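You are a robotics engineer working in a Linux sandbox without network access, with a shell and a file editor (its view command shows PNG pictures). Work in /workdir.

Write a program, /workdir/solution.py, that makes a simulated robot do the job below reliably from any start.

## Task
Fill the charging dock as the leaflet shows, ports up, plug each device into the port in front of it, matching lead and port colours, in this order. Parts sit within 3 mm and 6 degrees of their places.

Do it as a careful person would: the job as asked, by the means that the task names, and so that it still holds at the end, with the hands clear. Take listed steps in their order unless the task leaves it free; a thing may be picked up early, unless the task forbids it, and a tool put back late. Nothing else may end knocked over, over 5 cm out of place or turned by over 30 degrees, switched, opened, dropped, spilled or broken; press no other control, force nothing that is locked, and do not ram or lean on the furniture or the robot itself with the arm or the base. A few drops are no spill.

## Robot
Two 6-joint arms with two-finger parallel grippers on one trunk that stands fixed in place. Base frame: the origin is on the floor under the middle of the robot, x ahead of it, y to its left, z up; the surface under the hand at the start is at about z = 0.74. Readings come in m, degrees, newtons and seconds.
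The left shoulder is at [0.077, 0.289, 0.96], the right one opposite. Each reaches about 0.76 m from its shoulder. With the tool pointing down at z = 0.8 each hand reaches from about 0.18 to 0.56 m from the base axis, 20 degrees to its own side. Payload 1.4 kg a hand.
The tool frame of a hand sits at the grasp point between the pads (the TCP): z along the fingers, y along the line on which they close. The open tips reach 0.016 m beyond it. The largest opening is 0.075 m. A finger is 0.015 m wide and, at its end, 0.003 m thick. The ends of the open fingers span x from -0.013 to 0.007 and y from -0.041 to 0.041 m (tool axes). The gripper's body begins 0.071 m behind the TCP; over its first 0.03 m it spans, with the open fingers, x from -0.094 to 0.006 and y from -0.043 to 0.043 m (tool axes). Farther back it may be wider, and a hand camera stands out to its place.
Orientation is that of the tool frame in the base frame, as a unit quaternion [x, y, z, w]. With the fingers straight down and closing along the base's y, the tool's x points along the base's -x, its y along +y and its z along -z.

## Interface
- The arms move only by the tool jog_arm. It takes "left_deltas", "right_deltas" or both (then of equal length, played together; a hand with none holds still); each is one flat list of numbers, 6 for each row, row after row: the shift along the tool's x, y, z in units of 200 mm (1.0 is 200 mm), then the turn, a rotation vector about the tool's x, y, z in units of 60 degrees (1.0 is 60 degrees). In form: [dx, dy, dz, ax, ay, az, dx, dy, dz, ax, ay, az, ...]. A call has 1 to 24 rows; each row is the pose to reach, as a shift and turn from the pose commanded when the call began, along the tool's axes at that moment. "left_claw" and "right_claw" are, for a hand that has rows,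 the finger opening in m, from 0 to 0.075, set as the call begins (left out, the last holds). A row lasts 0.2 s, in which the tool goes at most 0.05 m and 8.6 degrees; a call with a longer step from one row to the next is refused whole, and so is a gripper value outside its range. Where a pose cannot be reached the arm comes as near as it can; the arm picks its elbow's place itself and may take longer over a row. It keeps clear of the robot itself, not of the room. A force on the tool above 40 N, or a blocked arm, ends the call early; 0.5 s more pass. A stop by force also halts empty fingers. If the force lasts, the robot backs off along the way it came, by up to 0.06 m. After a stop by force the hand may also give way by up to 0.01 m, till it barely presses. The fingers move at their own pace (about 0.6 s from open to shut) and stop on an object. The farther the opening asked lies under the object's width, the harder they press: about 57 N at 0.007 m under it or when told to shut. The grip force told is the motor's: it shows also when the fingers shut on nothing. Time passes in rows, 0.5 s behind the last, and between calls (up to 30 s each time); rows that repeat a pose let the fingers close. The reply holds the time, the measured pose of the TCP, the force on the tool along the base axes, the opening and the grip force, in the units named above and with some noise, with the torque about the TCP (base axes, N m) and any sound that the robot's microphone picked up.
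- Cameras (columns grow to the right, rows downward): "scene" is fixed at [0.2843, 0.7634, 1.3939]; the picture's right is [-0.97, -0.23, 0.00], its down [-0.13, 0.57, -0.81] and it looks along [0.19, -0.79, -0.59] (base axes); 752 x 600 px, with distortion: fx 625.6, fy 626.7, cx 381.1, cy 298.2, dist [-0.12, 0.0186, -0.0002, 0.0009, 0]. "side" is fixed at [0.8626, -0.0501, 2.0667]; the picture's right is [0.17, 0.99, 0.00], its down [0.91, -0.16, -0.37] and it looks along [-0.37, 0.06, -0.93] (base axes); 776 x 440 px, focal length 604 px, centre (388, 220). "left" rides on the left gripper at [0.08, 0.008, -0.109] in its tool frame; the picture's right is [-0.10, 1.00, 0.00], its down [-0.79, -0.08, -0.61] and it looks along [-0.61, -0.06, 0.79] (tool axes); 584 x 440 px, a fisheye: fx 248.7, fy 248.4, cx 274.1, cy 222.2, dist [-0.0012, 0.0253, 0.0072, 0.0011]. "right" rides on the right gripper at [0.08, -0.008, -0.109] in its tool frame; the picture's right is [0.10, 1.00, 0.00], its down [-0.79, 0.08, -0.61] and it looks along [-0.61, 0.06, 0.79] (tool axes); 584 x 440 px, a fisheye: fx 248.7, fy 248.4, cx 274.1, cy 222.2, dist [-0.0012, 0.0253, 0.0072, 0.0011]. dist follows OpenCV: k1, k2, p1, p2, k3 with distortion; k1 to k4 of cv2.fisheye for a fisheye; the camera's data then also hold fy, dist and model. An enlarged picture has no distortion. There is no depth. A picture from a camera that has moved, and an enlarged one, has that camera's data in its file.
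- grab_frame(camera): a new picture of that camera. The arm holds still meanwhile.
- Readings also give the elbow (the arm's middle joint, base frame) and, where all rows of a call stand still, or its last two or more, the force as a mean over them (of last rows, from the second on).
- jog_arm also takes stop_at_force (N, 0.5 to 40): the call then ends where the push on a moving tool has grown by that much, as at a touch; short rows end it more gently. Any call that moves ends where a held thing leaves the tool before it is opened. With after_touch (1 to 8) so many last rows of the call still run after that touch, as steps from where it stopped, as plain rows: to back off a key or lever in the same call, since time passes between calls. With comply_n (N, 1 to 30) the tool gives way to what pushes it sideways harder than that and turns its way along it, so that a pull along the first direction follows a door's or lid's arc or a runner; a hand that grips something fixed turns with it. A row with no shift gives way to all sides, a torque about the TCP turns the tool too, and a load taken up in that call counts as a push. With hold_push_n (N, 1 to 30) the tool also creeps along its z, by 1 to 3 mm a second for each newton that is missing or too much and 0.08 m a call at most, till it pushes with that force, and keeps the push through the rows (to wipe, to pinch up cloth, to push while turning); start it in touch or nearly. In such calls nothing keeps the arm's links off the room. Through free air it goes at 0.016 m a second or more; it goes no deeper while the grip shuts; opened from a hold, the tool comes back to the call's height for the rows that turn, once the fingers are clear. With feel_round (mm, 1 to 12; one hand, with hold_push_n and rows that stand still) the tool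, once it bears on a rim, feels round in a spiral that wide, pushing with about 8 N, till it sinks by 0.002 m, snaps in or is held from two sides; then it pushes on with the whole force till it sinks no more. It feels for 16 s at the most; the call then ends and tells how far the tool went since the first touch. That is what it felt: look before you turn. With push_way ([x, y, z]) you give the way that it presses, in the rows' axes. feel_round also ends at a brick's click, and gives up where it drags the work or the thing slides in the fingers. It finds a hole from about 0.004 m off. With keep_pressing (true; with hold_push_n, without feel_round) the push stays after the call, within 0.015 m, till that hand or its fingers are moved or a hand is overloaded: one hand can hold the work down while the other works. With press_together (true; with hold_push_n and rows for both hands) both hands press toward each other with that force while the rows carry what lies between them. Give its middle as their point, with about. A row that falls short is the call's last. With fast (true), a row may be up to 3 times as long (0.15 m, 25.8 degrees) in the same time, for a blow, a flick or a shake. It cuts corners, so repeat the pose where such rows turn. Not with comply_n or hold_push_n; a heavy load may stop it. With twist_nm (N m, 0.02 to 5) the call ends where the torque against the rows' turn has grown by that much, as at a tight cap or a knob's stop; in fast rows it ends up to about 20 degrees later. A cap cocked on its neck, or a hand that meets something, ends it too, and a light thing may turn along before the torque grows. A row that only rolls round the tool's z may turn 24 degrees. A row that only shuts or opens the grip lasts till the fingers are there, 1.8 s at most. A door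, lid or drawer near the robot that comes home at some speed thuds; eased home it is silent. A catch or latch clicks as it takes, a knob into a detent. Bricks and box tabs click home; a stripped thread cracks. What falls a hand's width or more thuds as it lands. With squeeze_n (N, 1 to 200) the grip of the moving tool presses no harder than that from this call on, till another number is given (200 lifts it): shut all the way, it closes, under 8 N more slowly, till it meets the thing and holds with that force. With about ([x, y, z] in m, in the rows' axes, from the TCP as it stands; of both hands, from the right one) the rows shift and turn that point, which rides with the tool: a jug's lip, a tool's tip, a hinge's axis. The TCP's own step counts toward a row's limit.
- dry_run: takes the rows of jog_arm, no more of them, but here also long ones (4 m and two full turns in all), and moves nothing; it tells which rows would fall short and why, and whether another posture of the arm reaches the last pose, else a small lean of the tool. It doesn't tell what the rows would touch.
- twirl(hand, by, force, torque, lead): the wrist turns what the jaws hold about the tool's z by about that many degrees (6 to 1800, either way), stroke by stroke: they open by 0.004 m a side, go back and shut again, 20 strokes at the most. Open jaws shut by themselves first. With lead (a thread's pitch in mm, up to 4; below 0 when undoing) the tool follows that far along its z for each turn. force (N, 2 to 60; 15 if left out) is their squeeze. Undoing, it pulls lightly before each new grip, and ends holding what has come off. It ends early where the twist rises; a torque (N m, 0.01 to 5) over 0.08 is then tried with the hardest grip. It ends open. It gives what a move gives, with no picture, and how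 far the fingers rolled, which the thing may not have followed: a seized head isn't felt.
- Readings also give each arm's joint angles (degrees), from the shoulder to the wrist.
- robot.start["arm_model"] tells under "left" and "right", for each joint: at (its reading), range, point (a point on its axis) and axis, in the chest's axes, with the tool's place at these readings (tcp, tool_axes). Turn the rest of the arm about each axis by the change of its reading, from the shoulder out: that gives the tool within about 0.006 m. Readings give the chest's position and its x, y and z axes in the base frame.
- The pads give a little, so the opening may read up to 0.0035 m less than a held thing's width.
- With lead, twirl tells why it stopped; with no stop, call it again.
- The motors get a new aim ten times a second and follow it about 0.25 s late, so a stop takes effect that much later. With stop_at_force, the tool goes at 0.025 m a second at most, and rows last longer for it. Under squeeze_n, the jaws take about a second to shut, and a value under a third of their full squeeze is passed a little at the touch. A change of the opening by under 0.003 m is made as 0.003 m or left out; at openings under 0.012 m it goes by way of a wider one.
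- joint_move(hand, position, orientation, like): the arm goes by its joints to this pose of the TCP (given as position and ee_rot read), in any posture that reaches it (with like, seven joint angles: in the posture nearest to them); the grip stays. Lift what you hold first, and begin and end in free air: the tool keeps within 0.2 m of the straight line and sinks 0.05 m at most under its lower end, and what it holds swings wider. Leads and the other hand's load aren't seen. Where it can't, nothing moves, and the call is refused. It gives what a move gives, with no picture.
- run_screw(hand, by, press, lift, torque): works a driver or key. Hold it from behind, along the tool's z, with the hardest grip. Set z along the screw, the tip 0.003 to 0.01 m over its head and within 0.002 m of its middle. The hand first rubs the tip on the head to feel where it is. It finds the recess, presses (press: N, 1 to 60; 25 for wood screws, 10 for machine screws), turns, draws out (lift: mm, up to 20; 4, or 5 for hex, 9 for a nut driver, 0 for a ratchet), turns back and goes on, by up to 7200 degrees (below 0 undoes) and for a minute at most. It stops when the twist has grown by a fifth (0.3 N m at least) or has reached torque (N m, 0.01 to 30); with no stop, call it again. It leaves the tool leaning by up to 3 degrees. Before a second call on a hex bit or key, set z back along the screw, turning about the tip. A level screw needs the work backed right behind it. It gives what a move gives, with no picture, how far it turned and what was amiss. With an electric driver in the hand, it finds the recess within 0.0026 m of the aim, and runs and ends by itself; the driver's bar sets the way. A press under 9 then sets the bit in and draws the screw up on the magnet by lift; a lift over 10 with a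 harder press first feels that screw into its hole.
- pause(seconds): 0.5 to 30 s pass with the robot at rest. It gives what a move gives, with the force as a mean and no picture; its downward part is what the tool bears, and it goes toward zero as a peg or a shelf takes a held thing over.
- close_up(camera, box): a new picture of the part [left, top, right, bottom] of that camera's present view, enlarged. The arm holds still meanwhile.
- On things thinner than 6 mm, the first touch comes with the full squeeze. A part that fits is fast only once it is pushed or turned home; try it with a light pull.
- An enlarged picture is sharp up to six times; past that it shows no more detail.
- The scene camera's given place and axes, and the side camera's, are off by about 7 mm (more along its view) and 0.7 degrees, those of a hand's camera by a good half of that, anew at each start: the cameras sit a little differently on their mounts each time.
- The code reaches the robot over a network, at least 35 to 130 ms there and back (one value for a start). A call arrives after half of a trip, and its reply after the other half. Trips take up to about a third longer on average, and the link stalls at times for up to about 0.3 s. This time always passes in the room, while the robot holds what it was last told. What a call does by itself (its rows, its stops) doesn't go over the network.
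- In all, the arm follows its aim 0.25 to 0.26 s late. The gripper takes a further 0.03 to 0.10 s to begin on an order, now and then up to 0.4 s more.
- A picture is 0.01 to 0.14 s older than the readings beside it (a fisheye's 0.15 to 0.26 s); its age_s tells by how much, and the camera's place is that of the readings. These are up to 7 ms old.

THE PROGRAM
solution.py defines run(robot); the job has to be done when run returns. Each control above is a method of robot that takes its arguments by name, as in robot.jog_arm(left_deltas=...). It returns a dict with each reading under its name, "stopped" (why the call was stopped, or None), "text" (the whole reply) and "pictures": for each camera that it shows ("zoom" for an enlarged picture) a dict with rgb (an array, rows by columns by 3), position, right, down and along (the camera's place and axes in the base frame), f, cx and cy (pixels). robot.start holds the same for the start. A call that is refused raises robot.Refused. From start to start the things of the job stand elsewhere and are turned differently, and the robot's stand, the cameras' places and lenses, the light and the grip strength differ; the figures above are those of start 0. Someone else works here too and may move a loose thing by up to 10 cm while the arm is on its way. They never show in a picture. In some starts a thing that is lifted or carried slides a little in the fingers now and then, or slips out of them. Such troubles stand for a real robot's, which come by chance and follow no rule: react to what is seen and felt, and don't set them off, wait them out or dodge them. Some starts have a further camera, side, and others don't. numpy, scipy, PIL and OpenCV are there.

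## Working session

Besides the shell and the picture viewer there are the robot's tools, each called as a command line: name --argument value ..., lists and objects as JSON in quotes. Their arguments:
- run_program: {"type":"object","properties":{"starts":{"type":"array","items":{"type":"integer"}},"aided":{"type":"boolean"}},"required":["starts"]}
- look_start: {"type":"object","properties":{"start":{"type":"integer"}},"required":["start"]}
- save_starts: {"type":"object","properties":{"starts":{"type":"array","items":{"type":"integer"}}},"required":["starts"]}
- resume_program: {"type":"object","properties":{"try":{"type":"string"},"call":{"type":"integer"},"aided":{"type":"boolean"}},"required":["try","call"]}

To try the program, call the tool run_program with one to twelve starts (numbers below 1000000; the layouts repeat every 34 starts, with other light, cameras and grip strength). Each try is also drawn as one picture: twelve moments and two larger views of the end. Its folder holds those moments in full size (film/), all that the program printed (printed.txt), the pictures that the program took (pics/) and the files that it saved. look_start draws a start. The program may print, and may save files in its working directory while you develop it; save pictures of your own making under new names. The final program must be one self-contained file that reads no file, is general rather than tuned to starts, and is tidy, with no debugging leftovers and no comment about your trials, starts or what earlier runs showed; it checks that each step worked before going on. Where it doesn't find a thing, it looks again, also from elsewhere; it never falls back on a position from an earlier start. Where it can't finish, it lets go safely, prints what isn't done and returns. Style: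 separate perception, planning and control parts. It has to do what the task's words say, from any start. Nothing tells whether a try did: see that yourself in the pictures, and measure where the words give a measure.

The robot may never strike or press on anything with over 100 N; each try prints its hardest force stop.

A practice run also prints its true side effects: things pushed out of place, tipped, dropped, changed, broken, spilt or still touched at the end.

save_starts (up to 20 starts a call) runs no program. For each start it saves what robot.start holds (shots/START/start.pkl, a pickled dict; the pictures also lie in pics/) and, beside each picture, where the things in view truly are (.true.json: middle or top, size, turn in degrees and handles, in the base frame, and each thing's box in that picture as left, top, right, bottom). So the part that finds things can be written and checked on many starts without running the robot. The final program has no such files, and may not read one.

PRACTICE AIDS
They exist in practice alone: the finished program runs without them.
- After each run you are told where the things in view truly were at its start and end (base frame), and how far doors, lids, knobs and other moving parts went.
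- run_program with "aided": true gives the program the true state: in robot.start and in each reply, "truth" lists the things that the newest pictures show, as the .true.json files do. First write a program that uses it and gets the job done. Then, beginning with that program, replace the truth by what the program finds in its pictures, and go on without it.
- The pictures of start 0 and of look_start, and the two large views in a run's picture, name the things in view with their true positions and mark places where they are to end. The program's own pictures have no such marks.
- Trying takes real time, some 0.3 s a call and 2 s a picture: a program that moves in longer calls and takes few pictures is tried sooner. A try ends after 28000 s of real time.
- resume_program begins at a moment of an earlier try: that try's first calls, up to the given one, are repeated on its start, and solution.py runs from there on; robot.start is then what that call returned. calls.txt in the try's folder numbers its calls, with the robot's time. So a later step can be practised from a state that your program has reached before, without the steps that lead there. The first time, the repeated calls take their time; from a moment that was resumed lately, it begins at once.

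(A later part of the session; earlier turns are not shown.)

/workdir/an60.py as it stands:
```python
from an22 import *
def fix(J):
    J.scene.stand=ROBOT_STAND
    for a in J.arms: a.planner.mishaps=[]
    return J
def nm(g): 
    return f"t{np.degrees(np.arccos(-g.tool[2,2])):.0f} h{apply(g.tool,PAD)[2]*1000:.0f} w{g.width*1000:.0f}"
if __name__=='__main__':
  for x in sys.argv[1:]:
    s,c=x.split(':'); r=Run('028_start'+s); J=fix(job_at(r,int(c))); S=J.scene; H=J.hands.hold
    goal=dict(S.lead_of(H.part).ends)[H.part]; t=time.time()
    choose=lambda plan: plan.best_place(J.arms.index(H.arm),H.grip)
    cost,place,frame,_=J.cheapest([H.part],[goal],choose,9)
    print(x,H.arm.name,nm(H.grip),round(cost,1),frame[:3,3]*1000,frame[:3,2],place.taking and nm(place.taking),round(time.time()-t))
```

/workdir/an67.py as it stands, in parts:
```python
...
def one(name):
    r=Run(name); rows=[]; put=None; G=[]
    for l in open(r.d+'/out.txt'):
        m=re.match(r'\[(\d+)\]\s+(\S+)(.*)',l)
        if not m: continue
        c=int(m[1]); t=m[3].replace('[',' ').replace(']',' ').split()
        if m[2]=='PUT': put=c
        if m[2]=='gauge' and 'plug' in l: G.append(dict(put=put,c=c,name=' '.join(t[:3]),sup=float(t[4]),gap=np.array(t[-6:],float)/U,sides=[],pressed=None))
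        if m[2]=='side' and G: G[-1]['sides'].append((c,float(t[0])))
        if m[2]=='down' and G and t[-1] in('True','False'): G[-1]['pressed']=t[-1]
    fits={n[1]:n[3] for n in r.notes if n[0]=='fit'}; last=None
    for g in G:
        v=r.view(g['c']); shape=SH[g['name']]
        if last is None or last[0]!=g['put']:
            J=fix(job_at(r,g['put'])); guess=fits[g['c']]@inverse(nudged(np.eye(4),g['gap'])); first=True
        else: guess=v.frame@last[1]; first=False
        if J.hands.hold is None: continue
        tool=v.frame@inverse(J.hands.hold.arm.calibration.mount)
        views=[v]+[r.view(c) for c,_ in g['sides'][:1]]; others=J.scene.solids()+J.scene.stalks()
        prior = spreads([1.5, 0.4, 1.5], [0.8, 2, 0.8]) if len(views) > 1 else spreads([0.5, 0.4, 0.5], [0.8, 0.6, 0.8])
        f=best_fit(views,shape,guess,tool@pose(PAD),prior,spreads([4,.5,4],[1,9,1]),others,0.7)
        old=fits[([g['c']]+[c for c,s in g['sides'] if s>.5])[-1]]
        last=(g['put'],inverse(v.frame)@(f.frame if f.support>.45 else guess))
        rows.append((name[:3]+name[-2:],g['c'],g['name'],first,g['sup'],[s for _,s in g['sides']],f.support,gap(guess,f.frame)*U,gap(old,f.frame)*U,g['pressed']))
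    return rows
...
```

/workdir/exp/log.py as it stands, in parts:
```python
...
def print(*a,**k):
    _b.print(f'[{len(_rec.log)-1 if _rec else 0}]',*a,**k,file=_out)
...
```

```bash
cd /workdir && cat > an69.py <<'E'
from an60 import *
import re
for s,a,b,T in (('55',505,660,[(633,-213),(670,-220)]),('67',530,700,[(539,-148),(572,-128)]),('69',530,690,[(660,-164),(691,-186)])):
    r=Run('029_start'+s); print('==',s,T); out=[]
    for l in open(r.d+'/out.txt'):
        m=re.match(r'\[(\d+)\]\s+(\S+)(.*)',l)
        if m and a<=int(m[1])<=b and m[2] in('spot','SETBACK','plug','NOTUG'):
            c=int(m[1])
            if m[2]=='spot':
                p=np.array(m[3].replace('[',' ').replace(']',' ').split()[1:],float); d=min(np.linalg.norm(p[:2]-t) for t in T)
                o=[n for n in r.notes if n[0]=='option' and c<n[1]<=c+3]
                out.append(f'{c}:({p[0]:.0f},{p[1]:.0f})'+('*' if d<45 else '')+(f'{max(n[4] for n in o):.2f}' if o else ''))
            else: out.append(m[2]+m[3][:24])
    print(*out)
E
python3 an69.py; cat src/38_leads.py; sed -n '/^class Evidence/,/^def search/p' src/34_search.py
```

```text
== 55 [(633, -213), (670, -220)]
518:(770,146)0.79 523:(635,-202)* 529:(706,289)1.31 plug narrow white plug 1.31  534:(669,-214)*1.14 559:(631,-202)*1.10 563:(672,-206)*1.08 567:(736,274)0.81 572:(766,146)0.67 576:(762,218)0.75 NOTUG 0 SETBACK the wide white plug is  600:(706,300)0.75 604:(774,150)0.78 608:(736,274)0.93 612:(635,-199)*1.17 plug wide white plug 1.17 [  617:(759,221)0.62 642:(669,-218)*1.03 646:(766,146)0.58 651:(706,296)0.81 655:(732,270)0.88 659:(721,259)0.73
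== 67 [(539, -148), (572, -128)]
545:(680,371)0.65 549:(736,116)0.76 553:(792,255)0.62 557:(688,341)0.75 561:(770,236)0.53 585:(684,379)0.71 589:(710,341)0.83 593:(699,270)0.63 597:(672,442)0.61 SETBACK the white lead is nowhe 613:(684,375)0.73 617:(792,251)0.57 621:(736,214)0.70 625:(725,94)0.67 630:(684,341)0.73 655:(684,379)0.70 659:(710,345)0.81 663:(695,292)0.79 667:(684,338)0.80 SETBACK the white lead is nowhe 685:(545,-154)*1.27 plug narrow white plug 1.27  plug wide white plug 1.15 [ 
== 69 [(660, -164), (691, -186)]
545:(706,165)0.47 549:(702,214)0.68 553:(702,270)0.63 557:(718,274)0.64 582:(650,-172)*0.95 586:(710,281) 592:(702,218)0.63 597:(710,330)0.69 SETBACK the white lead is nowhe 617:(699,232)0.59 623:(706,199)0.72 627:(710,158)0.56 632:(732,105)0.70 665:(639,-184)*1.16 plug wide white plug 1.16 [  671:(748,-660)0.43 673:(695,322) 679:(676,-199)* 685:(706,-660)0.54


# ======================================================================
# Perception: leads
# ======================================================================

def plug_pivot(shape, frame):
    """A level frame in the middle of a lying plug, with x along its length."""
    return flat_pose(*apply(frame, shape.body.centre), heading(frame[:3, 2]))


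def plug_poses(shape, views, evidence, spot, others):
    """Likely poses of a plug near a spot, each with a merit that grows with its colour's and its edges' agreement."""
    low, high = np.maximum(spot - 0.045, (-1, -1, TABLE_Z + 3 * MM)), spot + (0.045, 0.045, 0.025)
    for score, frame, rests in search(shape, evidence, low, high, ROLLING, tumbling=True):
        prior = spreads([2, 2, 1.5], [6, 2 if rests else 5, 5])
        fits = [fit_part([view], shape, frame, plug_pivot(shape, frame), prior, others, FINE_REACHES[1:4]) for view in views]
        yield score + 0.1 * rests + sum(fit.support * fit.count for fit in fits) / max(sum(fit.count for fit in fits), 40), frame


def squared(shape, frame):
    """The pose that closing fingers give a lying plug: rolled flat or on edge, and down on the table if that is near."""
    stance = LYING[int(abs(frame[2, 0]) < 0.84 * abs(frame[2, 1]))]
    pitch = np.degrees(np.arcsin(frame[2, 2]))
    stance = turn(-Y, pitch * (abs(pitch) > 8)) @ stance
    middle = apply(frame, shape.body.centre)
    level = middle[2] - np.abs(stance[2]) @ shape.body.size / 2
    propped = TABLE_Z + 9 * MM * max(stance[2, 2], 0)
    return resting(shape, stance, middle, heading(frame[:3, 2]), propped if level < propped + 8 * MM else level)


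def cord_filters(yaw):
    """Weights, on a grid of millimetres, that average along a cord and over the strip on either side of it."""
    cells = lattice(range(-13, 14), range(-13, 14), [0]) @ turn(Z, yaw)
    along, across = (cells[:, k].reshape(27, 27) for k in (0, 1))
    bands = [np.clip(half + 0.5 - np.abs(across - middle), 0, 1) * (np.abs(along) < 7.5) for middle, half in ((0, 1), (-7, 2.5), (7, 2.5))]
    return [(band / band.sum()).astype(np.float32) for band in bands]


def cord_points(views, colour, low, high, solids):
    """Points where all views that see them show a cord on the table with room beside it, and its direction there."""
    grid, yaws = level_grid((low[0], high[0]), (low[1], high[1]), TABLE_Z + CORD_RADIUS, MM), np.arange(0, 180, 15.0)
    sharp, weakest, voters = 0.0, 1.0, 0
    for view in views:
        ratios = view.sample(view.project(grid)) / view.table
        own, table = likeness(ratios, colour), likeness(ratios, "table")
        anything = np.max([likeness(ratios, name) for name in (*COLOURS, "black")], 0)
        own, anything = ((layer / (layer + table + 0.12)).astype(np.float32) for layer in (own, anything))
        ridges = []
        for middle, *sides in map(cord_filters, yaws):
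            ridges.append(cv2.filter2D(own, -1, middle) - np.maximum(*(cv2.filter2D(anything, -1, side) for side in sides)))
        seen = ndimage.minimum_filter(np.kron(view.sees(grid[::4, ::4], solids), np.ones((4, 4), bool))[:len(grid), :grid.shape[1]], 13)
        sharp = sharp + np.maximum(ridges, 0) * seen
        weakest = np.minimum(weakest, np.where(seen, ndimage.maximum_filter(np.array(ridges), (3, 5, 5), mode="wrap"), 1))
        voters = voters + seen
    merit = sharp / np.maximum(voters, 1) * (weakest > 0.17) * (voters >= min(2, len(views)))
    best = merit.max(0)
    peaks = (best == ndimage.maximum_filter(best, 5)) & (best > 0.17)
    return grid[peaks], yaws[merit.argmax(0)[peaks]]
class Evidence:
    """How much each pixel of a view looks like a tint, and how far the sight is free there.

    `solids` stand in the way, and so may anything of the `veils` tints. `alike` are known things
    of the same tint, which tell nothing new.
    """
    COARSE = 4

    def __init__(self, view, tint, solids, alike=(), veils=()):
        self.view = view
        ratios = cv2.GaussianBlur(view.image, (0, 0), 0.6) / view.table
        own = likeness(ratios, tint)
        self.layer = (own / (own + likeness(ratios, "table") + 0.12)).astype(np.float32)
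        columns, rows = np.meshgrid(np.arange(0, view.width + self.COARSE, self.COARSE),
                                    np.arange(0, view.height + self.COARSE, self.COARSE))
        ahead = view.eye + view.rays(np.stack([columns, rows], -1))
        depth = np.min([solid.entry(view.eye, ahead) for solid in [*view.blockers, *solids]], 0, initial=9.0)
        for solid in alike:
            depth[solid.entry(view.eye, ahead, MM) <= depth + 3 * MM] = 0
        coarse = view.sample(np.stack([columns, rows], -1).reshape(-1, 2)) / view.table
        for veil in veils:
            depth[likeness(coarse, veil) > 0.25 + likeness(coarse, "table")] = 0
        self.depth = ndimage.minimum_filter(depth.reshape(rows.shape), 2).astype(np.float32)

    def read(self, points, layer=None):
        """The layer's values at points, and whether they are in sight."""
        pixels = self.view.project(points)
        free = self.view.sample(pixels / self.COARSE, self.depth) + 4 * MM
        seen = self.view.shows(pixels) & (np.linalg.norm(points - self.view.eye, axis=-1) < free)
        return self.view.sample(pixels, self.layer if layer is None else layer), seen

    def girth(self, points):
        """The radius of the largest ball close to each point that would show the tint all over."""
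        inside = cv2.distanceTransform((self.layer > 0.45).astype(np.uint8), cv2.DIST_L2, 3)
        scales = self.view.focal[0] / np.linalg.norm(points - self.view.eye, axis=-1)
        radius, seen = self.read(points, ndimage.maximum_filter(inside, int(4 * MM * np.median(scales)) | 1))
        return radius / scales, seen


def agreement(shape, frames, evidence, margin):
    """How well the views bear out a part at each of a stack of poses, from below 0 up to 1."""
    block, axes = shape.body, frames[:, :3, :3].swapaxes(1, 2)
    centres, half = apply(frames, block.centre[None]), block.size / 2 - 0.3 * block.rounding
    core = apply(frames, block.centre + np.vstack([CUBE * (0.5, 0.3, 0.7), [(0, 0, 0)]]) * block.size)
    spots = apply(frames, shape.marks[:, :3])
    stations = np.array([-0.75, -0.25, 0.25, 0.75])[:, None] * (axes * half[:, None])[:, :, None, None]
    total, weight = np.zeros(len(frames)), np.full(len(frames), 0.25)
    for witness in evidence:
        sight = centres - witness.view.eye
        distance = np.linalg.norm(sight, axis=-1)
        across = np.cross(axes, unit(sight))
        lengths = np.linalg.norm(across, axis=-1) * np.sqrt(half)
        lengths = (lengths / lengths.sum(1, keepdims=True) / 8)[:, :, None, None]
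        across = unit(across)
        corners = (np.sign(across @ axes.swapaxes(1, 2)) * (1 - np.eye(3)) * half) @ axes
        sides = np.array([-1, 1])[:, None, None]
        rim = centres[:, None, None] + stations + sides * corners[:, :, None, None]
        step = np.maximum(margin, 1.3 * distance / witness.view.focal[0])[..., None, None, None]
        step = step * sides * across[:, :, None, None]
        (inner, inner_seen), (outer, outer_seen) = witness.read(rim - step), witness.read(rim + step)
        seen = lengths * (inner_seen & outer_seen)
        filled, core_seen = witness.read(core)
        marked, marks_seen = witness.read(spots)
        total += np.sum(seen * (inner - outer), axis=(1, 2, 3)) - 0.5 * np.mean(core_seen * np.maximum(0.75 - filled, 0), 1)
        total -= 0.07 * np.sum(marks_seen * np.maximum(np.abs(marked - shape.marks[:, 3]) - 0.25, 0), 1)
        weight += 0.85 * seen.sum(axis=(1, 2, 3)) + 0.15 * core_seen.mean(1)
    return total / weight


def blobs(shape, evidence, low, high, count):
    """Points in a box where the views agree on a lump of the part's colour and thickness."""
    thickness, widest = np.sort(shape.body.size)[:2]
    step = np.clip(thickness / 2, 3.5 * MM, 8 * MM)
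    grid = np.stack(np.meshgrid(*(np.arange(a, b, step) for a, b in zip(low, high)), indexing="ij"), -1)
    votes, voters = np.zeros(grid.shape[:3]), np.full(grid.shape[:3], 1.5)
    for witness in evidence:
        radius, seen = witness.girth(grid)
        votes += seen * (np.minimum(radius / (0.38 * thickness), 1) ** 2 * (radius < 0.8 * widest) - 0.3 * (radius == 0))
        voters += seen
    votes = ndimage.gaussian_filter(votes / voters, 0.8)
    peaks = (votes == ndimage.maximum_filter(votes, int(shape.body.size[2] / step * 0.6) | 1)) & (votes > 0.1)
    return grid[peaks][np.argsort(-votes[peaks])[:count]]


def evolve(shape, frames, evidence, freedom, random):
    """Breeds poses toward the best agreement. `freedom` tells which of the base's six axes may change."""
    size = shape.body.size
    for share in (1.0, 0.7, 0.5, 0.35, 0.25, 0.17, 0.1, 0.06):
        margin = np.clip(share * 0.12 * size.max(), 0.05 * size.max(), 0.45 * size.min())
        scores = agreement(shape, frames, evidence, margin)
        best = np.argsort(-scores)[:max(4, int(24 * share))]
        parents = frames[np.resize(best, 160)]
        steps = random.normal(size=(160, 6)) * freedom * share * np.r_[[0.2 * size.max()] * 3, [0.45] * 3]
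        steps *= random.random((160, 6)) < 0.6
        steps[:len(best)] = 0
        middles = apply(parents, shape.body.centre[None])[:, 0] + steps[:, :3]
        frames = pose(middles, spin(steps[:, 3:]) @ parents[:, :3, :3]) @ pose(-shape.body.centre)
    return float(scores[best[0]]), frames[0]


def resting(shape, stance, middles, yaws, level=TABLE_Z):
    """Poses of a part that rests on a level in a stance, with its middle above given points."""
    height = np.abs(stance[2]) @ shape.body.size / 2
    middles = np.asarray(middles) * (1, 1, 0) + (level + height) * Z
    return pose(middles, turn(Z, yaws) @ stance) @ pose(-shape.body.centre)


def search(shape, evidence, low, high, stances, tumbling=False, count=5):
```

```bash
cd /workdir && wc -l src/*.py && cp -r src src_ctx13 && cat src/90_job.py
```

```text
   173 src/00_head.py
   139 src/10_parts.py
   297 src/20_view.py
    55 src/30_dock.py
    15 src/32_fingers.py
   135 src/34_search.py
    89 src/36_fit.py
    59 src/38_leads.py
   288 src/40_scene.py
    81 src/50_kin.py
    93 src/52_calib.py
   159 src/54_plan.py
   221 src/56_grip.py
   106 src/58_places.py
   153 src/70_arm.py
   449 src/72_eyes.py
   347 src/80_hands.py
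   230 src/90_job.py
  3089 total


# ======================================================================
# The job
# ======================================================================

class Job:
    PATIENCE = 10

    def __init__(self, robot):
        self.arms = [Arm(robot, name, chain) for name, chain in chains_of(robot.start).items()]
        self.arms[0].partner, self.arms[1].partner = self.arms[::-1]
        self.scene = Scene()
        self.eyes = Eyes(robot, self.arms, self.scene)
        self.hands = Hands(self.scene, self.eyes)

    @property
    def planners(self):
        return [arm.planner for arm in self.arms]

    def prepare(self):
        if self.scene.dock is None:
            for arm in self.arms:
                self.eyes.park(arm)
            self.eyes.find_dock()
            for camera in self.eyes.fixed:
                camera.register(self.scene.dock)
        for arm in self.arms:
            if len(arm.calibration.sightings) < 6:
                self.eyes.calibrate(arm)
        self.scene.place_stand(np.mean([arm.calibration.displacement() for arm in self.arms], 0))
        if not self.scene.surveyed and self.hands.hold is None:
            self.eyes.survey()

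    def cheapest(self, parts, goals, choose, good_enough, without=(), extra=[]):
        """The best choice for any of some parts, by way of more and more stopovers till one is good enough."""
        for relays in (0, 2, 3) if parts[0].shape.is_plug else (0, 1, 3):
            plans = (itinerary(self.scene, part, goals, relays, self.planners, self.scene.solids(part, *without) + extra) for part in parts)
            best = min(((*choose(plan), plan.part) for plan in plans), key=lambda choice: choice[0])
            if best[0] < (50 if relays else good_enough):
                break
        return best

    def make_room(self, parts, goal, waiting):
        """Moves a device that keeps the arms from some parts or from their goal: aside, or else into its pocket."""
        scene, points = self.scene, [goal.frame[:3, 3]] + [part.middle for part in parts]
        loose = [device for device in scene.devices if device.place not in scene.pockets and device not in parts + waiting]
        loose.sort(key=lambda device: np.linalg.norm(device.middle - points, axis=1).min())
        pockets = {device: pocket for device, pocket in zip(scene.devices, scene.pockets) if device.depth or not scene.empty(scene.slots)}
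        groups = [group for count in range(len(loose)) for group in itertools.combinations(loose, count + 1)]
        for group in sorted(groups, key=lambda group: any(device.depth for device in group)):
            moved = [device.shape.solid(pockets[device].frame) for device in group if device in pockets]
            for extra in (moved, [])[:1 + bool(moved)]:
                if np.isfinite(self.cheapest(parts, [goal], Itinerary.best_grip, 50, group, extra)[0]):
                    device = group[0]
                    print("ROOM", device.shape.name, len(group))
                    for_good = device.depth or (extra and device in pockets)
                    return self.deliver([device], [pockets[device]] if for_good else aside_places(scene, device, points), parts + waiting)
        raise Setback(f"no way for the {parts[0].shape.name}")

    def set_off(self, goals):
        """Puts the held part into a goal, or into the best place on the way there."""
        hold = self.hands.hold
        choose = lambda plan: plan.best_place(self.arms.index(hold.arm), hold.grip)
        cost, place, frame, _ = self.cheapest([hold.part], goals, choose, 9 if hold.part.shape.is_plug else 6)
        print("PUT", round(cost, 1), place in goals, frame[:3, 3] * 1000)
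        if np.isinf(cost):
            raise Setback(f"no place for the {hold.part.shape.name}")
        if place.taking:
            print("PASS", hold.arm.name, frame[:3, 2], place.taking.tool[:3, 3] * 1000, place.taking.tool[:3, 2])
            self.hands.hand_over(frame, place.taking)
        else:
            self.hands.put(place, frame)

    def give_up_hold(self):
        """Sets the held part down on the table as it is."""
        hold = self.hands.hold
        part, hand = hold.part, self.arms.index(hold.arm)
        stances, spots = [hold.frame[:3, :3]], spots_near(self.scene, part, hold.frame[:2, 3], 20)
        if part.shape.is_plug:
            lead = self.scene.lead_of(part)
            lead.haunt = lead.waiting_spot - 0.09 * lead.outward
            stances, spots = [*LYING, *stances], spots_near(self.scene, part, lead.haunt[:2], 6)
        places = table_places(part, stances, spots, np.arange(0, 180, 30.0))
        cost, _, frame = Itinerary(part, places, [], 0, self.planners, self.scene.solids(part)).best_place(hand, hold.grip)
        print("ASIDE", part.shape.name, round(cost, 1), frame[:3, 3] * 1000)
        if np.isinf(cost):
            self.hands.let_down()
        else:
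            self.hands.lay_aside(frame)

    def advance(self, parts, goals):
        """Takes one of some parts a step on its way to one of some places. Tells whether there is a way."""
        if self.hands.hold is not None and self.hands.hold.part not in parts:
            self.give_up_hold()
            raise Setback("another part was in hand")
        if self.hands.hold is None:
            cost, hand, grip, play, part = self.cheapest(parts, goals, Itinerary.best_grip, 11)
            if np.isinf(cost):
                return False
            print("PICK", part.shape.name, round(cost, 1), self.arms[hand].name, Rotation.from_matrix((part.grip_frame @ grip.tool)[:3, :3] @ DOWN).as_euler("ZYX", True), play)
            if not self.hands.seize(self.arms[hand], part, grip, play):
                return True
            self.hands.lift()
        self.set_off(goals)
        return True

    def deliver(self, parts, goals, waiting=[]):
        """Brings one of some parts into one of some places."""
        for _ in range(10):
            if any(part.sits_in(goals) for part in parts):
                return
            if not self.advance(parts, goals):
                self.make_room(parts, goals[0], waiting)
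        raise Setback(f"the {parts[0].shape.name} does not get to its place")

    def fetch_early(self):
        """Brings closer any device that the dividers would cut off."""
        scene = self.scene
        fence = [DIVIDER.solid(slot.frame) for slot in scene.slots]
        for device, pocket in zip(scene.devices, scene.pockets):
            if not device.depth and np.isinf(self.cheapest([device], [pocket], Itinerary.best_grip, 50, scene.devices, fence)[0]):
                print("EARLY", device.shape.name)
                self.deliver([device], aside_places(scene, device, [scene.dock[:3, 3], scene.rack.middle]))

    def fill_dock(self):
        scene = self.scene
        if not scene.within(scene.slots):
            self.fetch_early()
        for index in reversed(range(len(scene.slots))):
            self.deliver([part for part in scene.dividers if part.place not in scene.slots[index + 1:]], [scene.slots[index]])
        for pocket, device in zip(scene.pockets[::-1], scene.devices[::-1]):
            self.deliver([device], [pocket])

    def rearrange(self, lead):
        """Lays a lead down before the dock, or at least draws it closer. Tells whether there was a way to."""
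        points, yaws = self.eyes.find_cord(lead)
        for arm in self.arms[::-1] if len(points) else ():
            for tug in tugs(self.scene, lead, arm.planner, points, yaws):
                print("TUG", len(points), tug[0][:3, 3] * 1000, Rotation.from_matrix(tug[0][:3, :3] @ DOWN).as_euler("ZYX", True), tug[2].hanging)
                self.hands.tug(arm, lead, *tug)
                return True
            for stroke in rakes(self.scene, lead, arm.planner, points, yaws):
                print("RAKE", len(points), stroke[0][:3, 3] * 1000, Rotation.from_matrix(stroke[0][:3, :3] @ DOWN).as_euler("ZYX", True))
                self.hands.rake(arm, lead, stroke)
                return True
        print("NOTUG", len(points))
        return False

    def locate(self, lead):
        """Finds a lead's lost plugs. One that stands in its port may be home already."""
        self.eyes.find_plugs(lead)
        for plug, goal in lead.open_ends:
            plug.snapped = plug.place is goal and self.eyes.is_home(plug)

    def connect(self, lead):
        """Puts a lead's wide plug into the dock and its narrow one into the device."""
        device = lead.socket.host
        if lead.attempts % 3 == 2 and not lead.narrow.depth and self.hands.hold is None and not self.eyes.is_home(device):
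            self.eyes.insist(device)
        lead.attempts += bool(lead.open_ends)
        for _ in range(18):
            if self.hands.hold is None:
                self.eyes.inspect()
                if lead.open_ends and lead.open_ends[0][0].frame is None:
                    self.locate(lead)
            if not lead.open_ends:
                return
            plug, goal = lead.open_ends[0]
            if self.hands.hold is None and plug.is_loose_plug:
                if (plug.frame is None or not lead.is_laid_out) and self.rearrange(lead):
                    continue
                if plug.frame is None:
                    raise Setback(f"the {plug.shape.name} is nowhere to be seen")
            if not self.advance([plug], [goal]) and not (plug.is_loose_plug and self.rearrange(lead)):
                raise Setback(f"no way for the {plug.shape.name}")
        raise Setback(f"the {lead.colour} lead does not get to its place")

    def recover(self):
        """Takes stock after a setback."""
        scene, hands = self.scene, self.hands
        for arm in self.arms:
            arm.planner.mishaps.append(arm.tool)
        hands.take_stock()
        if hands.hold is not None and hands.hold.setbacks >= (3 if hands.hold.part.shape.is_plug else 2):
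            self.give_up_hold()
        for lead in scene.leads:
            lead.stir()
        scene.surveyed = hands.hold is not None or all(part.shape.is_plug for part in scene.loose_ends())

    def work(self):
        self.prepare()
        self.fill_dock()
        held = self.hands.hold and self.hands.hold.part
        for lead in sorted(self.scene.leads, key=lambda lead: -1 if held in lead.loose_plugs else lead.attempts // 6):
            self.connect(lead)
        for arm in self.arms:
            self.eyes.park(arm)
        self.eyes.inspect()

    def do(self):
        """Works till the job is done, or till setback follows setback without any headway."""
        fewest, patience = np.inf, self.PATIENCE
        while patience and self.scene.loose_ends():
            try:
                self.work()
            except Setback as setback:
                print("SETBACK", setback)
                with contextlib.suppress(Setback):
                    self.recover()
            left = len(self.scene.loose_ends())
            fewest, patience = min(left, fewest), self.PATIENCE if left < fewest else patience - 1
        self.finish()
        SNAP(self)

    def finish(self):
        """Lets go of anything held, takes the hands away and tells what is not done."""
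        for let_go in (self.give_up_hold, self.hands.let_down):
            if self.hands.hold is not None:
                with contextlib.suppress(Setback):
                    let_go()
        for arm in self.arms:
            with contextlib.suppress(Setback):
                self.eyes.park(arm)
        left = [part.shape.name for part in self.scene.loose_ends()]
        print("Not in place: " + ", ".join(left) if left else "The dock is filled and every device is plugged in.")


def run(robot):
    Job(robot).do()
```

```bash
cd /workdir && cat src/80_hands.py
```

```text
# ======================================================================
# Control: picking up and putting in
# ======================================================================

TAPS = np.vstack([np.zeros(3), turn(Z, np.array([180, 60, 300, 0, 120, 240])) @ X])


@dataclass
class Hold:
    """A part in a hand, with the `opening` that the fingers read when the grip was last checked."""
    arm: Arm
    part: Part
    grip: Grip
    opening: float
    setbacks: int = 0
    watched_from: tuple = ()

    @property
    def frame(self):
        """Where the part is."""
        return self.arm.tool @ inverse(self.grip.tool)

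    def seen_at(self, frame):
        self.grip = Grip(inverse(frame) @ self.arm.tool, self.grip.width)
        self.arm.load = replace(self.arm.load, points=apply(inverse(self.grip.tool), self.part.shape.skin()))

    def bearing(self, frame, newtons):
        """The aims at which the part stays at a pose and pushes down with each of some forces."""
        return self.arm.chain.bearing(frame @ self.grip.tool, frame[:3, 3], newtons)


class Hands:
    """Moves one part at a time, and checks each step by sight and by the arm's readings."""

    def __init__(self, scene, eyes):
        self.scene, self.eyes, self.hold = scene, eyes, None

    def seize(self, arm, part, grip, play):
        """Closes the fingers on a part. Tells False if a close look shows that it needs another grip."""
        self.eyes.call(arm)
        above = lambda height: shifted(part.grip_frame @ grip.tool, height * way_out(part.frame, part.grip_frame @ grip.tool))
        arm.reopen(grip.opening(play), self.scene.obstacles())
        arm.travel(above(STAND_OFF), self.scene.obstacles())
        planned = part.grip_frame
        seen = self.eyes.measure(arm, part)
        if not seen:
            self.eyes.insist(part)
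        distance, angle = apart(planned, part.grip_frame)
        if distance > 8 * MM or angle > 8:
            return False
        if not seen:
            self.eyes.call(arm)
            arm.travel(above(STAND_OFF), self.scene.obstacles())
            self.eyes.measure(arm, part)
        arm.slide(above(26 * MM))
        arm.settle(above(0 if part.standing else 4 * MM), 0.6)
        free = arm.force[2]
        for height in () if part.standing else (-3, 0, 2):
            arm.slide(above(height * MM), 2.5 * MM)
            if arm.force[2] < free + 13:
                break
        grip = grip.closed_at(inverse(part.grip_frame) @ arm.tool)
        arm.set_fingers(0.0)
        print("  gripped", arm.opening * 1000, grip.width * 1000, arm.force)
        if part.is_loose_plug:
            grip = grip.rolls(part.shape, arm.opening)[0]
        if abs(arm.opening - grip.width) > 3.7 * MM:
            self.release(arm, grip.opening(play), part.frame)
            raise Setback(f"the fingers missed the {part.shape.name}")
        self.hold = Hold(arm, part, grip, arm.opening)
        arm.load = Load(apply(inverse(grip.tool), part.shape.skin()))
        return True

    def lift(self):
        arm, part = self.hold.arm, self.hold.part
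        if part.shape.is_plug:
            lead = self.scene.lead_of(part)
            lead.stir()
            lead.haunt = lead.port.frame[:3, 3] * (1, 1, 0) + (-0.1, -0.1, TABLE_Z)
            arm.load.tether, arm.load.leash = lead.tether(part), LEASH
        rise = part.depth + 25 * MM
        part.forget()
        arm.slide(shifted(arm.aim, rise * Z), 5 * MM)
        self.examine_hold()

    def check_hold(self):
        """It is a setback if the held part has left the fingers or turned in them."""
        arm, shape = self.hold.arm, self.hold.part.shape
        if arm.opening < 0.6 * MM:
            arm.load, self.hold = NO_LOAD, None
            arm.set_fingers(PINCH_OPENING)
            raise Setback(f"the {shape.name} slipped out")
        if abs(arm.opening - self.hold.opening) > (1.2 if shape.is_plug else 3.7) * MM:
            raise Setback(f"the {shape.name} turned in the fingers")

    def examine_hold(self):
        hold = self.hold
        hold.opening = hold.arm.opening
        self.check_hold()
        if hold.part.shape.is_plug:
            self.eyes.examine(hold)

    def take_stock(self):
        """After a surprise: finds out whether a part is still in the fingers, and how."""
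        if self.hold is not None:
            self.hold.setbacks += 1
            self.hold.arm.set_fingers(0.0)
            with contextlib.suppress(Setback):
                self.examine_hold()

    def release(self, arm, opening, frame):
        """Opens the fingers and backs them off a part."""
        arm.set_fingers(opening)
        arm.load, self.hold = NO_LOAD, None
        arm.slide(shifted(arm.aim, STAND_OFF * way_out(frame, arm.aim)), 7 * MM)

    def hover(self, frame):
        """Brings the held part to a little above a pose, from higher up, so that the joints' friction acts one way."""
        arm, tools = self.hold.arm, shifted(frame @ self.hold.grip.tool, np.c_[[15, 15, 13, 11, 9]] * MM * Z)
        arm.play(np.concatenate([line(arm.aim, tools[0], 6 * MM), tools[1:]]))

    def align(self, place, mouth):
        """Looks at the held part above a pose, and again after a big correction. Tells whether its place was seen."""
        seen = False
        for _ in range(3):
            self.hover(mouth)
            self.check_hold()
            expected = self.hold.frame
            seen = self.eyes.gauge(self.hold, place) or seen
            print("  align", gap(mouth, self.hold.frame) * U)
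            if np.all(np.abs(gap(expected, self.hold.frame)) < spreads(4, 3)):
                break
        return seen

    def home_in(self, mouth, place=None, way=Z):
        """Brings the held part to just above a pose in small steps that make up for the arm's lag, with a last look at a place."""
        hold = self.hold
        self.hover(shifted(mouth, 8 * MM * way * (1, 1, 0)))
        for distance in (5.8, 4.3, 2.8, 1.8, 0.8, 0.3, 0):
            if distance == 1.8 and place is not None:
                self.eyes.gauge(hold, place)
            if distance < 0.8 and np.abs(gap(mouth, hold.frame)[:2]).max() < 0.55 * MM:
                break
            hold.arm.make_up(inverse(hold.grip.tool), 0.7)
            hold.arm.slide(shifted(mouth @ hold.grip.tool, (1.2 * Z + distance * way) * MM))
            print("  home", gap(mouth, hold.frame) * U, hold.arm.force)

    def tap_in(self, place, mouth, scatter):
        """Dips the held part into the mouth of its place, each time a little elsewhere, till it goes in."""
        hold = self.hold
        for aside in TAPS * scatter:
            self.home_in(shifted(mouth, aside), None if aside.any() else place)
            hold.arm.play(shifted(mouth @ hold.grip.tool, aside + np.c_[[1, 0, -1, -2, -3.5, -5, -6]] * MM * Z))
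            print("  tap", aside[:2] * 1000, gap(mouth, hold.frame) * U, hold.arm.force)
            if (hold.frame - mouth)[2, 3] < -3.7 * MM:
                return True
        return False

    def set_down(self, frame):
        """Lowers the held part till it bears, then takes the push off. Tells whether it got all the way down."""
        hold, arm = self.hold, self.hold.arm
        home = frame @ hold.grip.tool
        give = (hold.bearing(frame, [1.0])[0] @ inverse(hold.grip.tool) - frame)[:3, 3]
        pushing = shifted(home, -np.c_[[2, 4, 5]] * MM * (0.25 * Z + 0.75 * give / give[2]))
        arm.play(np.concatenate([line(arm.aim, home, 2.5 * MM), pushing]))
        print("  down", gap(frame, hold.frame) * U, arm.force)
        height = (hold.frame - frame)[2, 3]
        arm.slide(shifted(home, max(height - MM, -3 * MM) * Z))
        return height < 3.5 * MM

    def push(self, frame, since, newtons):
        """Brings the held plug's push from one force to another. Tells what is left of it: nothing if the arm was stopped."""
        try:
            self.hold.arm.play(self.hold.bearing(frame, np.linspace(since, newtons, max(4, int(abs(newtons - since) / 6) + 2))))
        except Setback as setback:
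            print("  STOP", setback)
            return 0
        return newtons

    def press_home(self, mouth, frame):
        """Presses the held plug onto its port, harder and harder. Tells whether it is heard to snap in."""
        hold, arm = self.hold, self.hold.arm
        entered, pushed = shifted(mouth, -2.5 * MM * Z), 0
        arm.heard.discard("snap")
        arm.slide(entered @ hold.grip.tool, 1.2 * MM)
        print("  dip", gap(frame, hold.frame) * U, arm.force)
        for newtons in (5, 10, 15, 20, 24, 28, 32, 36):
            pushed = self.push(entered, pushed, newtons)
            print("  press", newtons, gap(frame, hold.frame) * U, arm.force, arm.heard)
            missed = (hold.frame - frame)[2, 3] < -(6 + 0.5 * newtons) * MM
            if "snap" in arm.heard or missed or np.linalg.norm(arm.force) > 32:
                break
        if "snap" in arm.heard:
            entered, pushed = frame, self.push(frame, pushed, min(newtons + 3, 20))
        self.push(entered, self.push(entered, pushed, pushed / 2), 0)
        print("  down", gap(frame, hold.frame) * U, arm.force, "snap" in arm.heard)
        return "snap" in arm.heard

    def hand_over(self, frame, grip):
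        """Holds the plug out at a pose, where the other hand takes it in a grip."""
        hold, giver, taker, obstacles = self.hold, self.hold.arm, self.hold.arm.partner, self.scene.obstacles()
        self.eyes.call(giver)
        taker.reopen(grip.opening(TAKING_PLAY), obstacles)
        giver.travel(frame @ hold.grip.tool, obstacles, pace=0.7)
        self.check_hold()
        frame = hold.frame
        taker.travel(frame @ grip.tool @ pose(-STAND_OFF * Z), obstacles)
        for distance in (14 * MM, 0):
            frame = self.eyes.spot(hold, frame)
            shift, angle = apart(*(np.array([hold.frame, frame]) @ pose(hold.part.shape.body.centre)))
            if shift > 9 * MM or angle > 12 or taker.planner.slack(frame @ grip.tool) < 3:
                hold.seen_at(frame)
                raise Setback(f"the {hold.part.shape.name} is not held as planned")
            taker.settle(frame @ grip.tool @ pose(-distance * Z), 0.5)
        grip = grip.closed_at(inverse(frame) @ taker.tool)
        taker.set_fingers(0.0)
        print("  taken", taker.opening * 1000, grip.width * 1000, taker.force)
        if abs(taker.opening - grip.width) > 2.5 * MM:
            self.back_off(taker, grip.opening(TAKING_PLAY))
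            raise Setback(f"the {taker.name} hand missed the {hold.part.shape.name}")
        self.hold = Hold(taker, hold.part, grip, taker.opening)
        taker.load, giver.load = giver.load, NO_LOAD
        self.hold.seen_at(self.hold.frame)
        self.back_off(giver, hold.grip.opening(RELEASE_PLAY))
        self.examine_hold()

    def back_off(self, arm, opening):
        arm.set_fingers(opening)
        arm.slide(arm.aim @ pose(-STAND_OFF * Z), 7 * MM)

    def carry(self, mouth):
        """Takes the held part to above a pose."""
        hold, arm = self.hold, self.hold.arm
        self.eyes.call(arm)
        obstacles = self.scene.obstacles(hold.part)
        above = shifted(mouth @ hold.grip.tool, np.c_[[20, 35, 50, 65]] * MM * Z)
        room = arm.planner.rooms(above, obstacles, arm.opening, arm.load)[:, 0]
        room = np.where(arm.planner.slack(above) > 2, np.minimum(room, Planner.MARGIN), -1)
        arm.travel(above[room.argmax()], obstacles, pace=0.7)
        self.check_hold()

    def plug_in(self, place, mouth, frame):
        """Lines the held plug up and presses it, time after time, till it snaps in. Tells whether it did.

        Later tries aim off along the line of sight, and come from the side to brush any cord off the port.
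        """
        hold, arm = self.hold, self.hold.arm
        sight = unit((mouth - arm.tool @ arm.calibration.mount)[:3, 3] * (1, 1, 0))
        for farther, way in ((0, Z), (0, 1.5 * sight), (1.2, Z), (-1.2, -1.5 * sight), (0, 1.5 * np.cross(Z, sight))):
            self.eyes.post_watcher(hold, place)
            if not any(self.align(place, shifted(mouth, rise * MM * Z)) for rise in (0, 18)):
                break
            aim = shifted(mouth, farther * MM * sight)
            self.home_in(aim, place, way)
            if self.press_home(aim, frame):
                return True
            arm.slide(shifted(mouth @ hold.grip.tool, 15 * MM * Z), 5 * MM)
            arm.offset = np.zeros(6)
        return False

    def slot_in(self, place, mouth, frame):
        """Lines the held part up and lowers it, time after time, till it gets all the way down. Tells whether it did."""
        for scatter in np.linspace(0.9, 2.1, 7) * MM:
            self.align(place, mouth)
            if (not place.depth or self.tap_in(place, mouth, scatter)) and self.set_down(frame):
                return True
        return False

    def put(self, place, frame):
        hold, mouth = self.hold, frame @ pose(place.depth * Z)
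        self.carry(mouth)
        if not (self.plug_in if hold.part.shape.is_plug else self.slot_in)(place, mouth, frame):
            hold.arm.slide(shifted(mouth @ hold.grip.tool, 20 * MM * Z), 5 * MM)
            raise Setback(f"the {hold.part.shape.name} does not go in")
        self.leave(place, frame)

    def leave(self, place, frame):
        """Lets go of the held part in its place and, unless it has snapped in, looks whether it stays there."""
        hold, part = self.hold, self.hold.part
        part.frame, part.place, part.snapped = frame, place, part.shape.is_plug
        self.release(hold.arm, hold.grip.opening(RELEASE_PLAY), frame)
        if not part.snapped and not self.eyes.measure(hold.arm, part, 2.0):
            self.eyes.insist(part)
        if part.sits_in(self.scene.pockets):
            part.frame = frame

    def lay_aside(self, frame):
        """Sets the held part on the table by feel. Where it comes to rest has to be seen anew."""
        hold = self.hold
        self.carry(frame)
        hold.arm.slide(shifted(frame @ hold.grip.tool, -4 * MM * Z), 4 * MM)
        self.release(hold.arm, hold.grip.opening(RELEASE_PLAY), frame)

    def let_down(self):
        """Lowers the held part straight down till it touches something, and lets go of it there."""
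        hold = self.hold
        with contextlib.suppress(Setback):
            hold.arm.slide(shifted(hold.arm.aim, (TABLE_Z - hold.arm.tool[2, 3]) * Z), 5 * MM, stop_at_force=10)
        self.release(hold.arm, hold.grip.opening(RELEASE_PLAY), hold.frame)

    def touch_down(self, arm, tool, opening):
        """Sets the fingertips on the table by feel. Tells how far above the pose the arm then aims."""
        self.eyes.call(arm)
        arm.reopen(opening, self.scene.obstacles())
        arm.travel(shifted(tool, STAND_OFF * Z), self.scene.obstacles())
        arm.slide(shifted(tool, 18 * MM * Z), 6 * MM)
        for height in (13, 9):
            arm.make_up()
            arm.slide(shifted(tool, height * MM * Z), 3 * MM)
        free = arm.force[2]
        for height in range(1, -16, -3):
            arm.slide(shifted(tool, height * MM * Z), 3 * MM)
            print("  touch", height, (arm.tool - tool)[:3, 3] * 1000, arm.force, free)
            if arm.force[2] > free + 6:
                break
        return height * MM

    def rake(self, arm, lead, stroke):
        """Draws a cord closer with the shut fingers."""
        height = self.touch_down(arm, stroke[0], 0.0)
        lead.stir()
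        arm.play(shifted(stroke, (height + MM) * Z))
        arm.slide(shifted(stroke[-1], STAND_OFF * Z))

    def tug(self, arm, lead, pinch, lifted, load, laying):
        """Lifts a lead by its cord and lays it down elsewhere."""
        self.touch_down(arm, pinch, PINCH_OPENING)
        lead.stir()
        lead.tugs += 1
        arm.set_fingers(PINCH_WIDTH, squeeze_n=20)
        print("  pinched", arm.opening * 1000, arm.squeeze)
        try:
            arm.slide(shifted(pinch, 0.02 * Z), 5 * MM)
            print("  lifted", arm.opening * 1000, arm.squeeze)
            if arm.squeeze < 3:
                raise Setback(f"the fingers missed the {lead.colour} lead")
            arm.load, lead.haunt = load, lead.waiting_spot - 0.02 * lead.outward
            arm.slide(lifted)
            arm.travel(laying[0], self.scene.obstacles(), pace=0.5)
            arm.play(np.concatenate([laying[[0] * 6], laying]))
            print("  laid", arm.opening * 1000, arm.squeeze)
        finally:
            arm.load = NO_LOAD
            arm.set_fingers(PINCH_OPENING, squeeze_n=200)
            arm.slide(shifted(arm.aim, STAND_OFF * Z))
```

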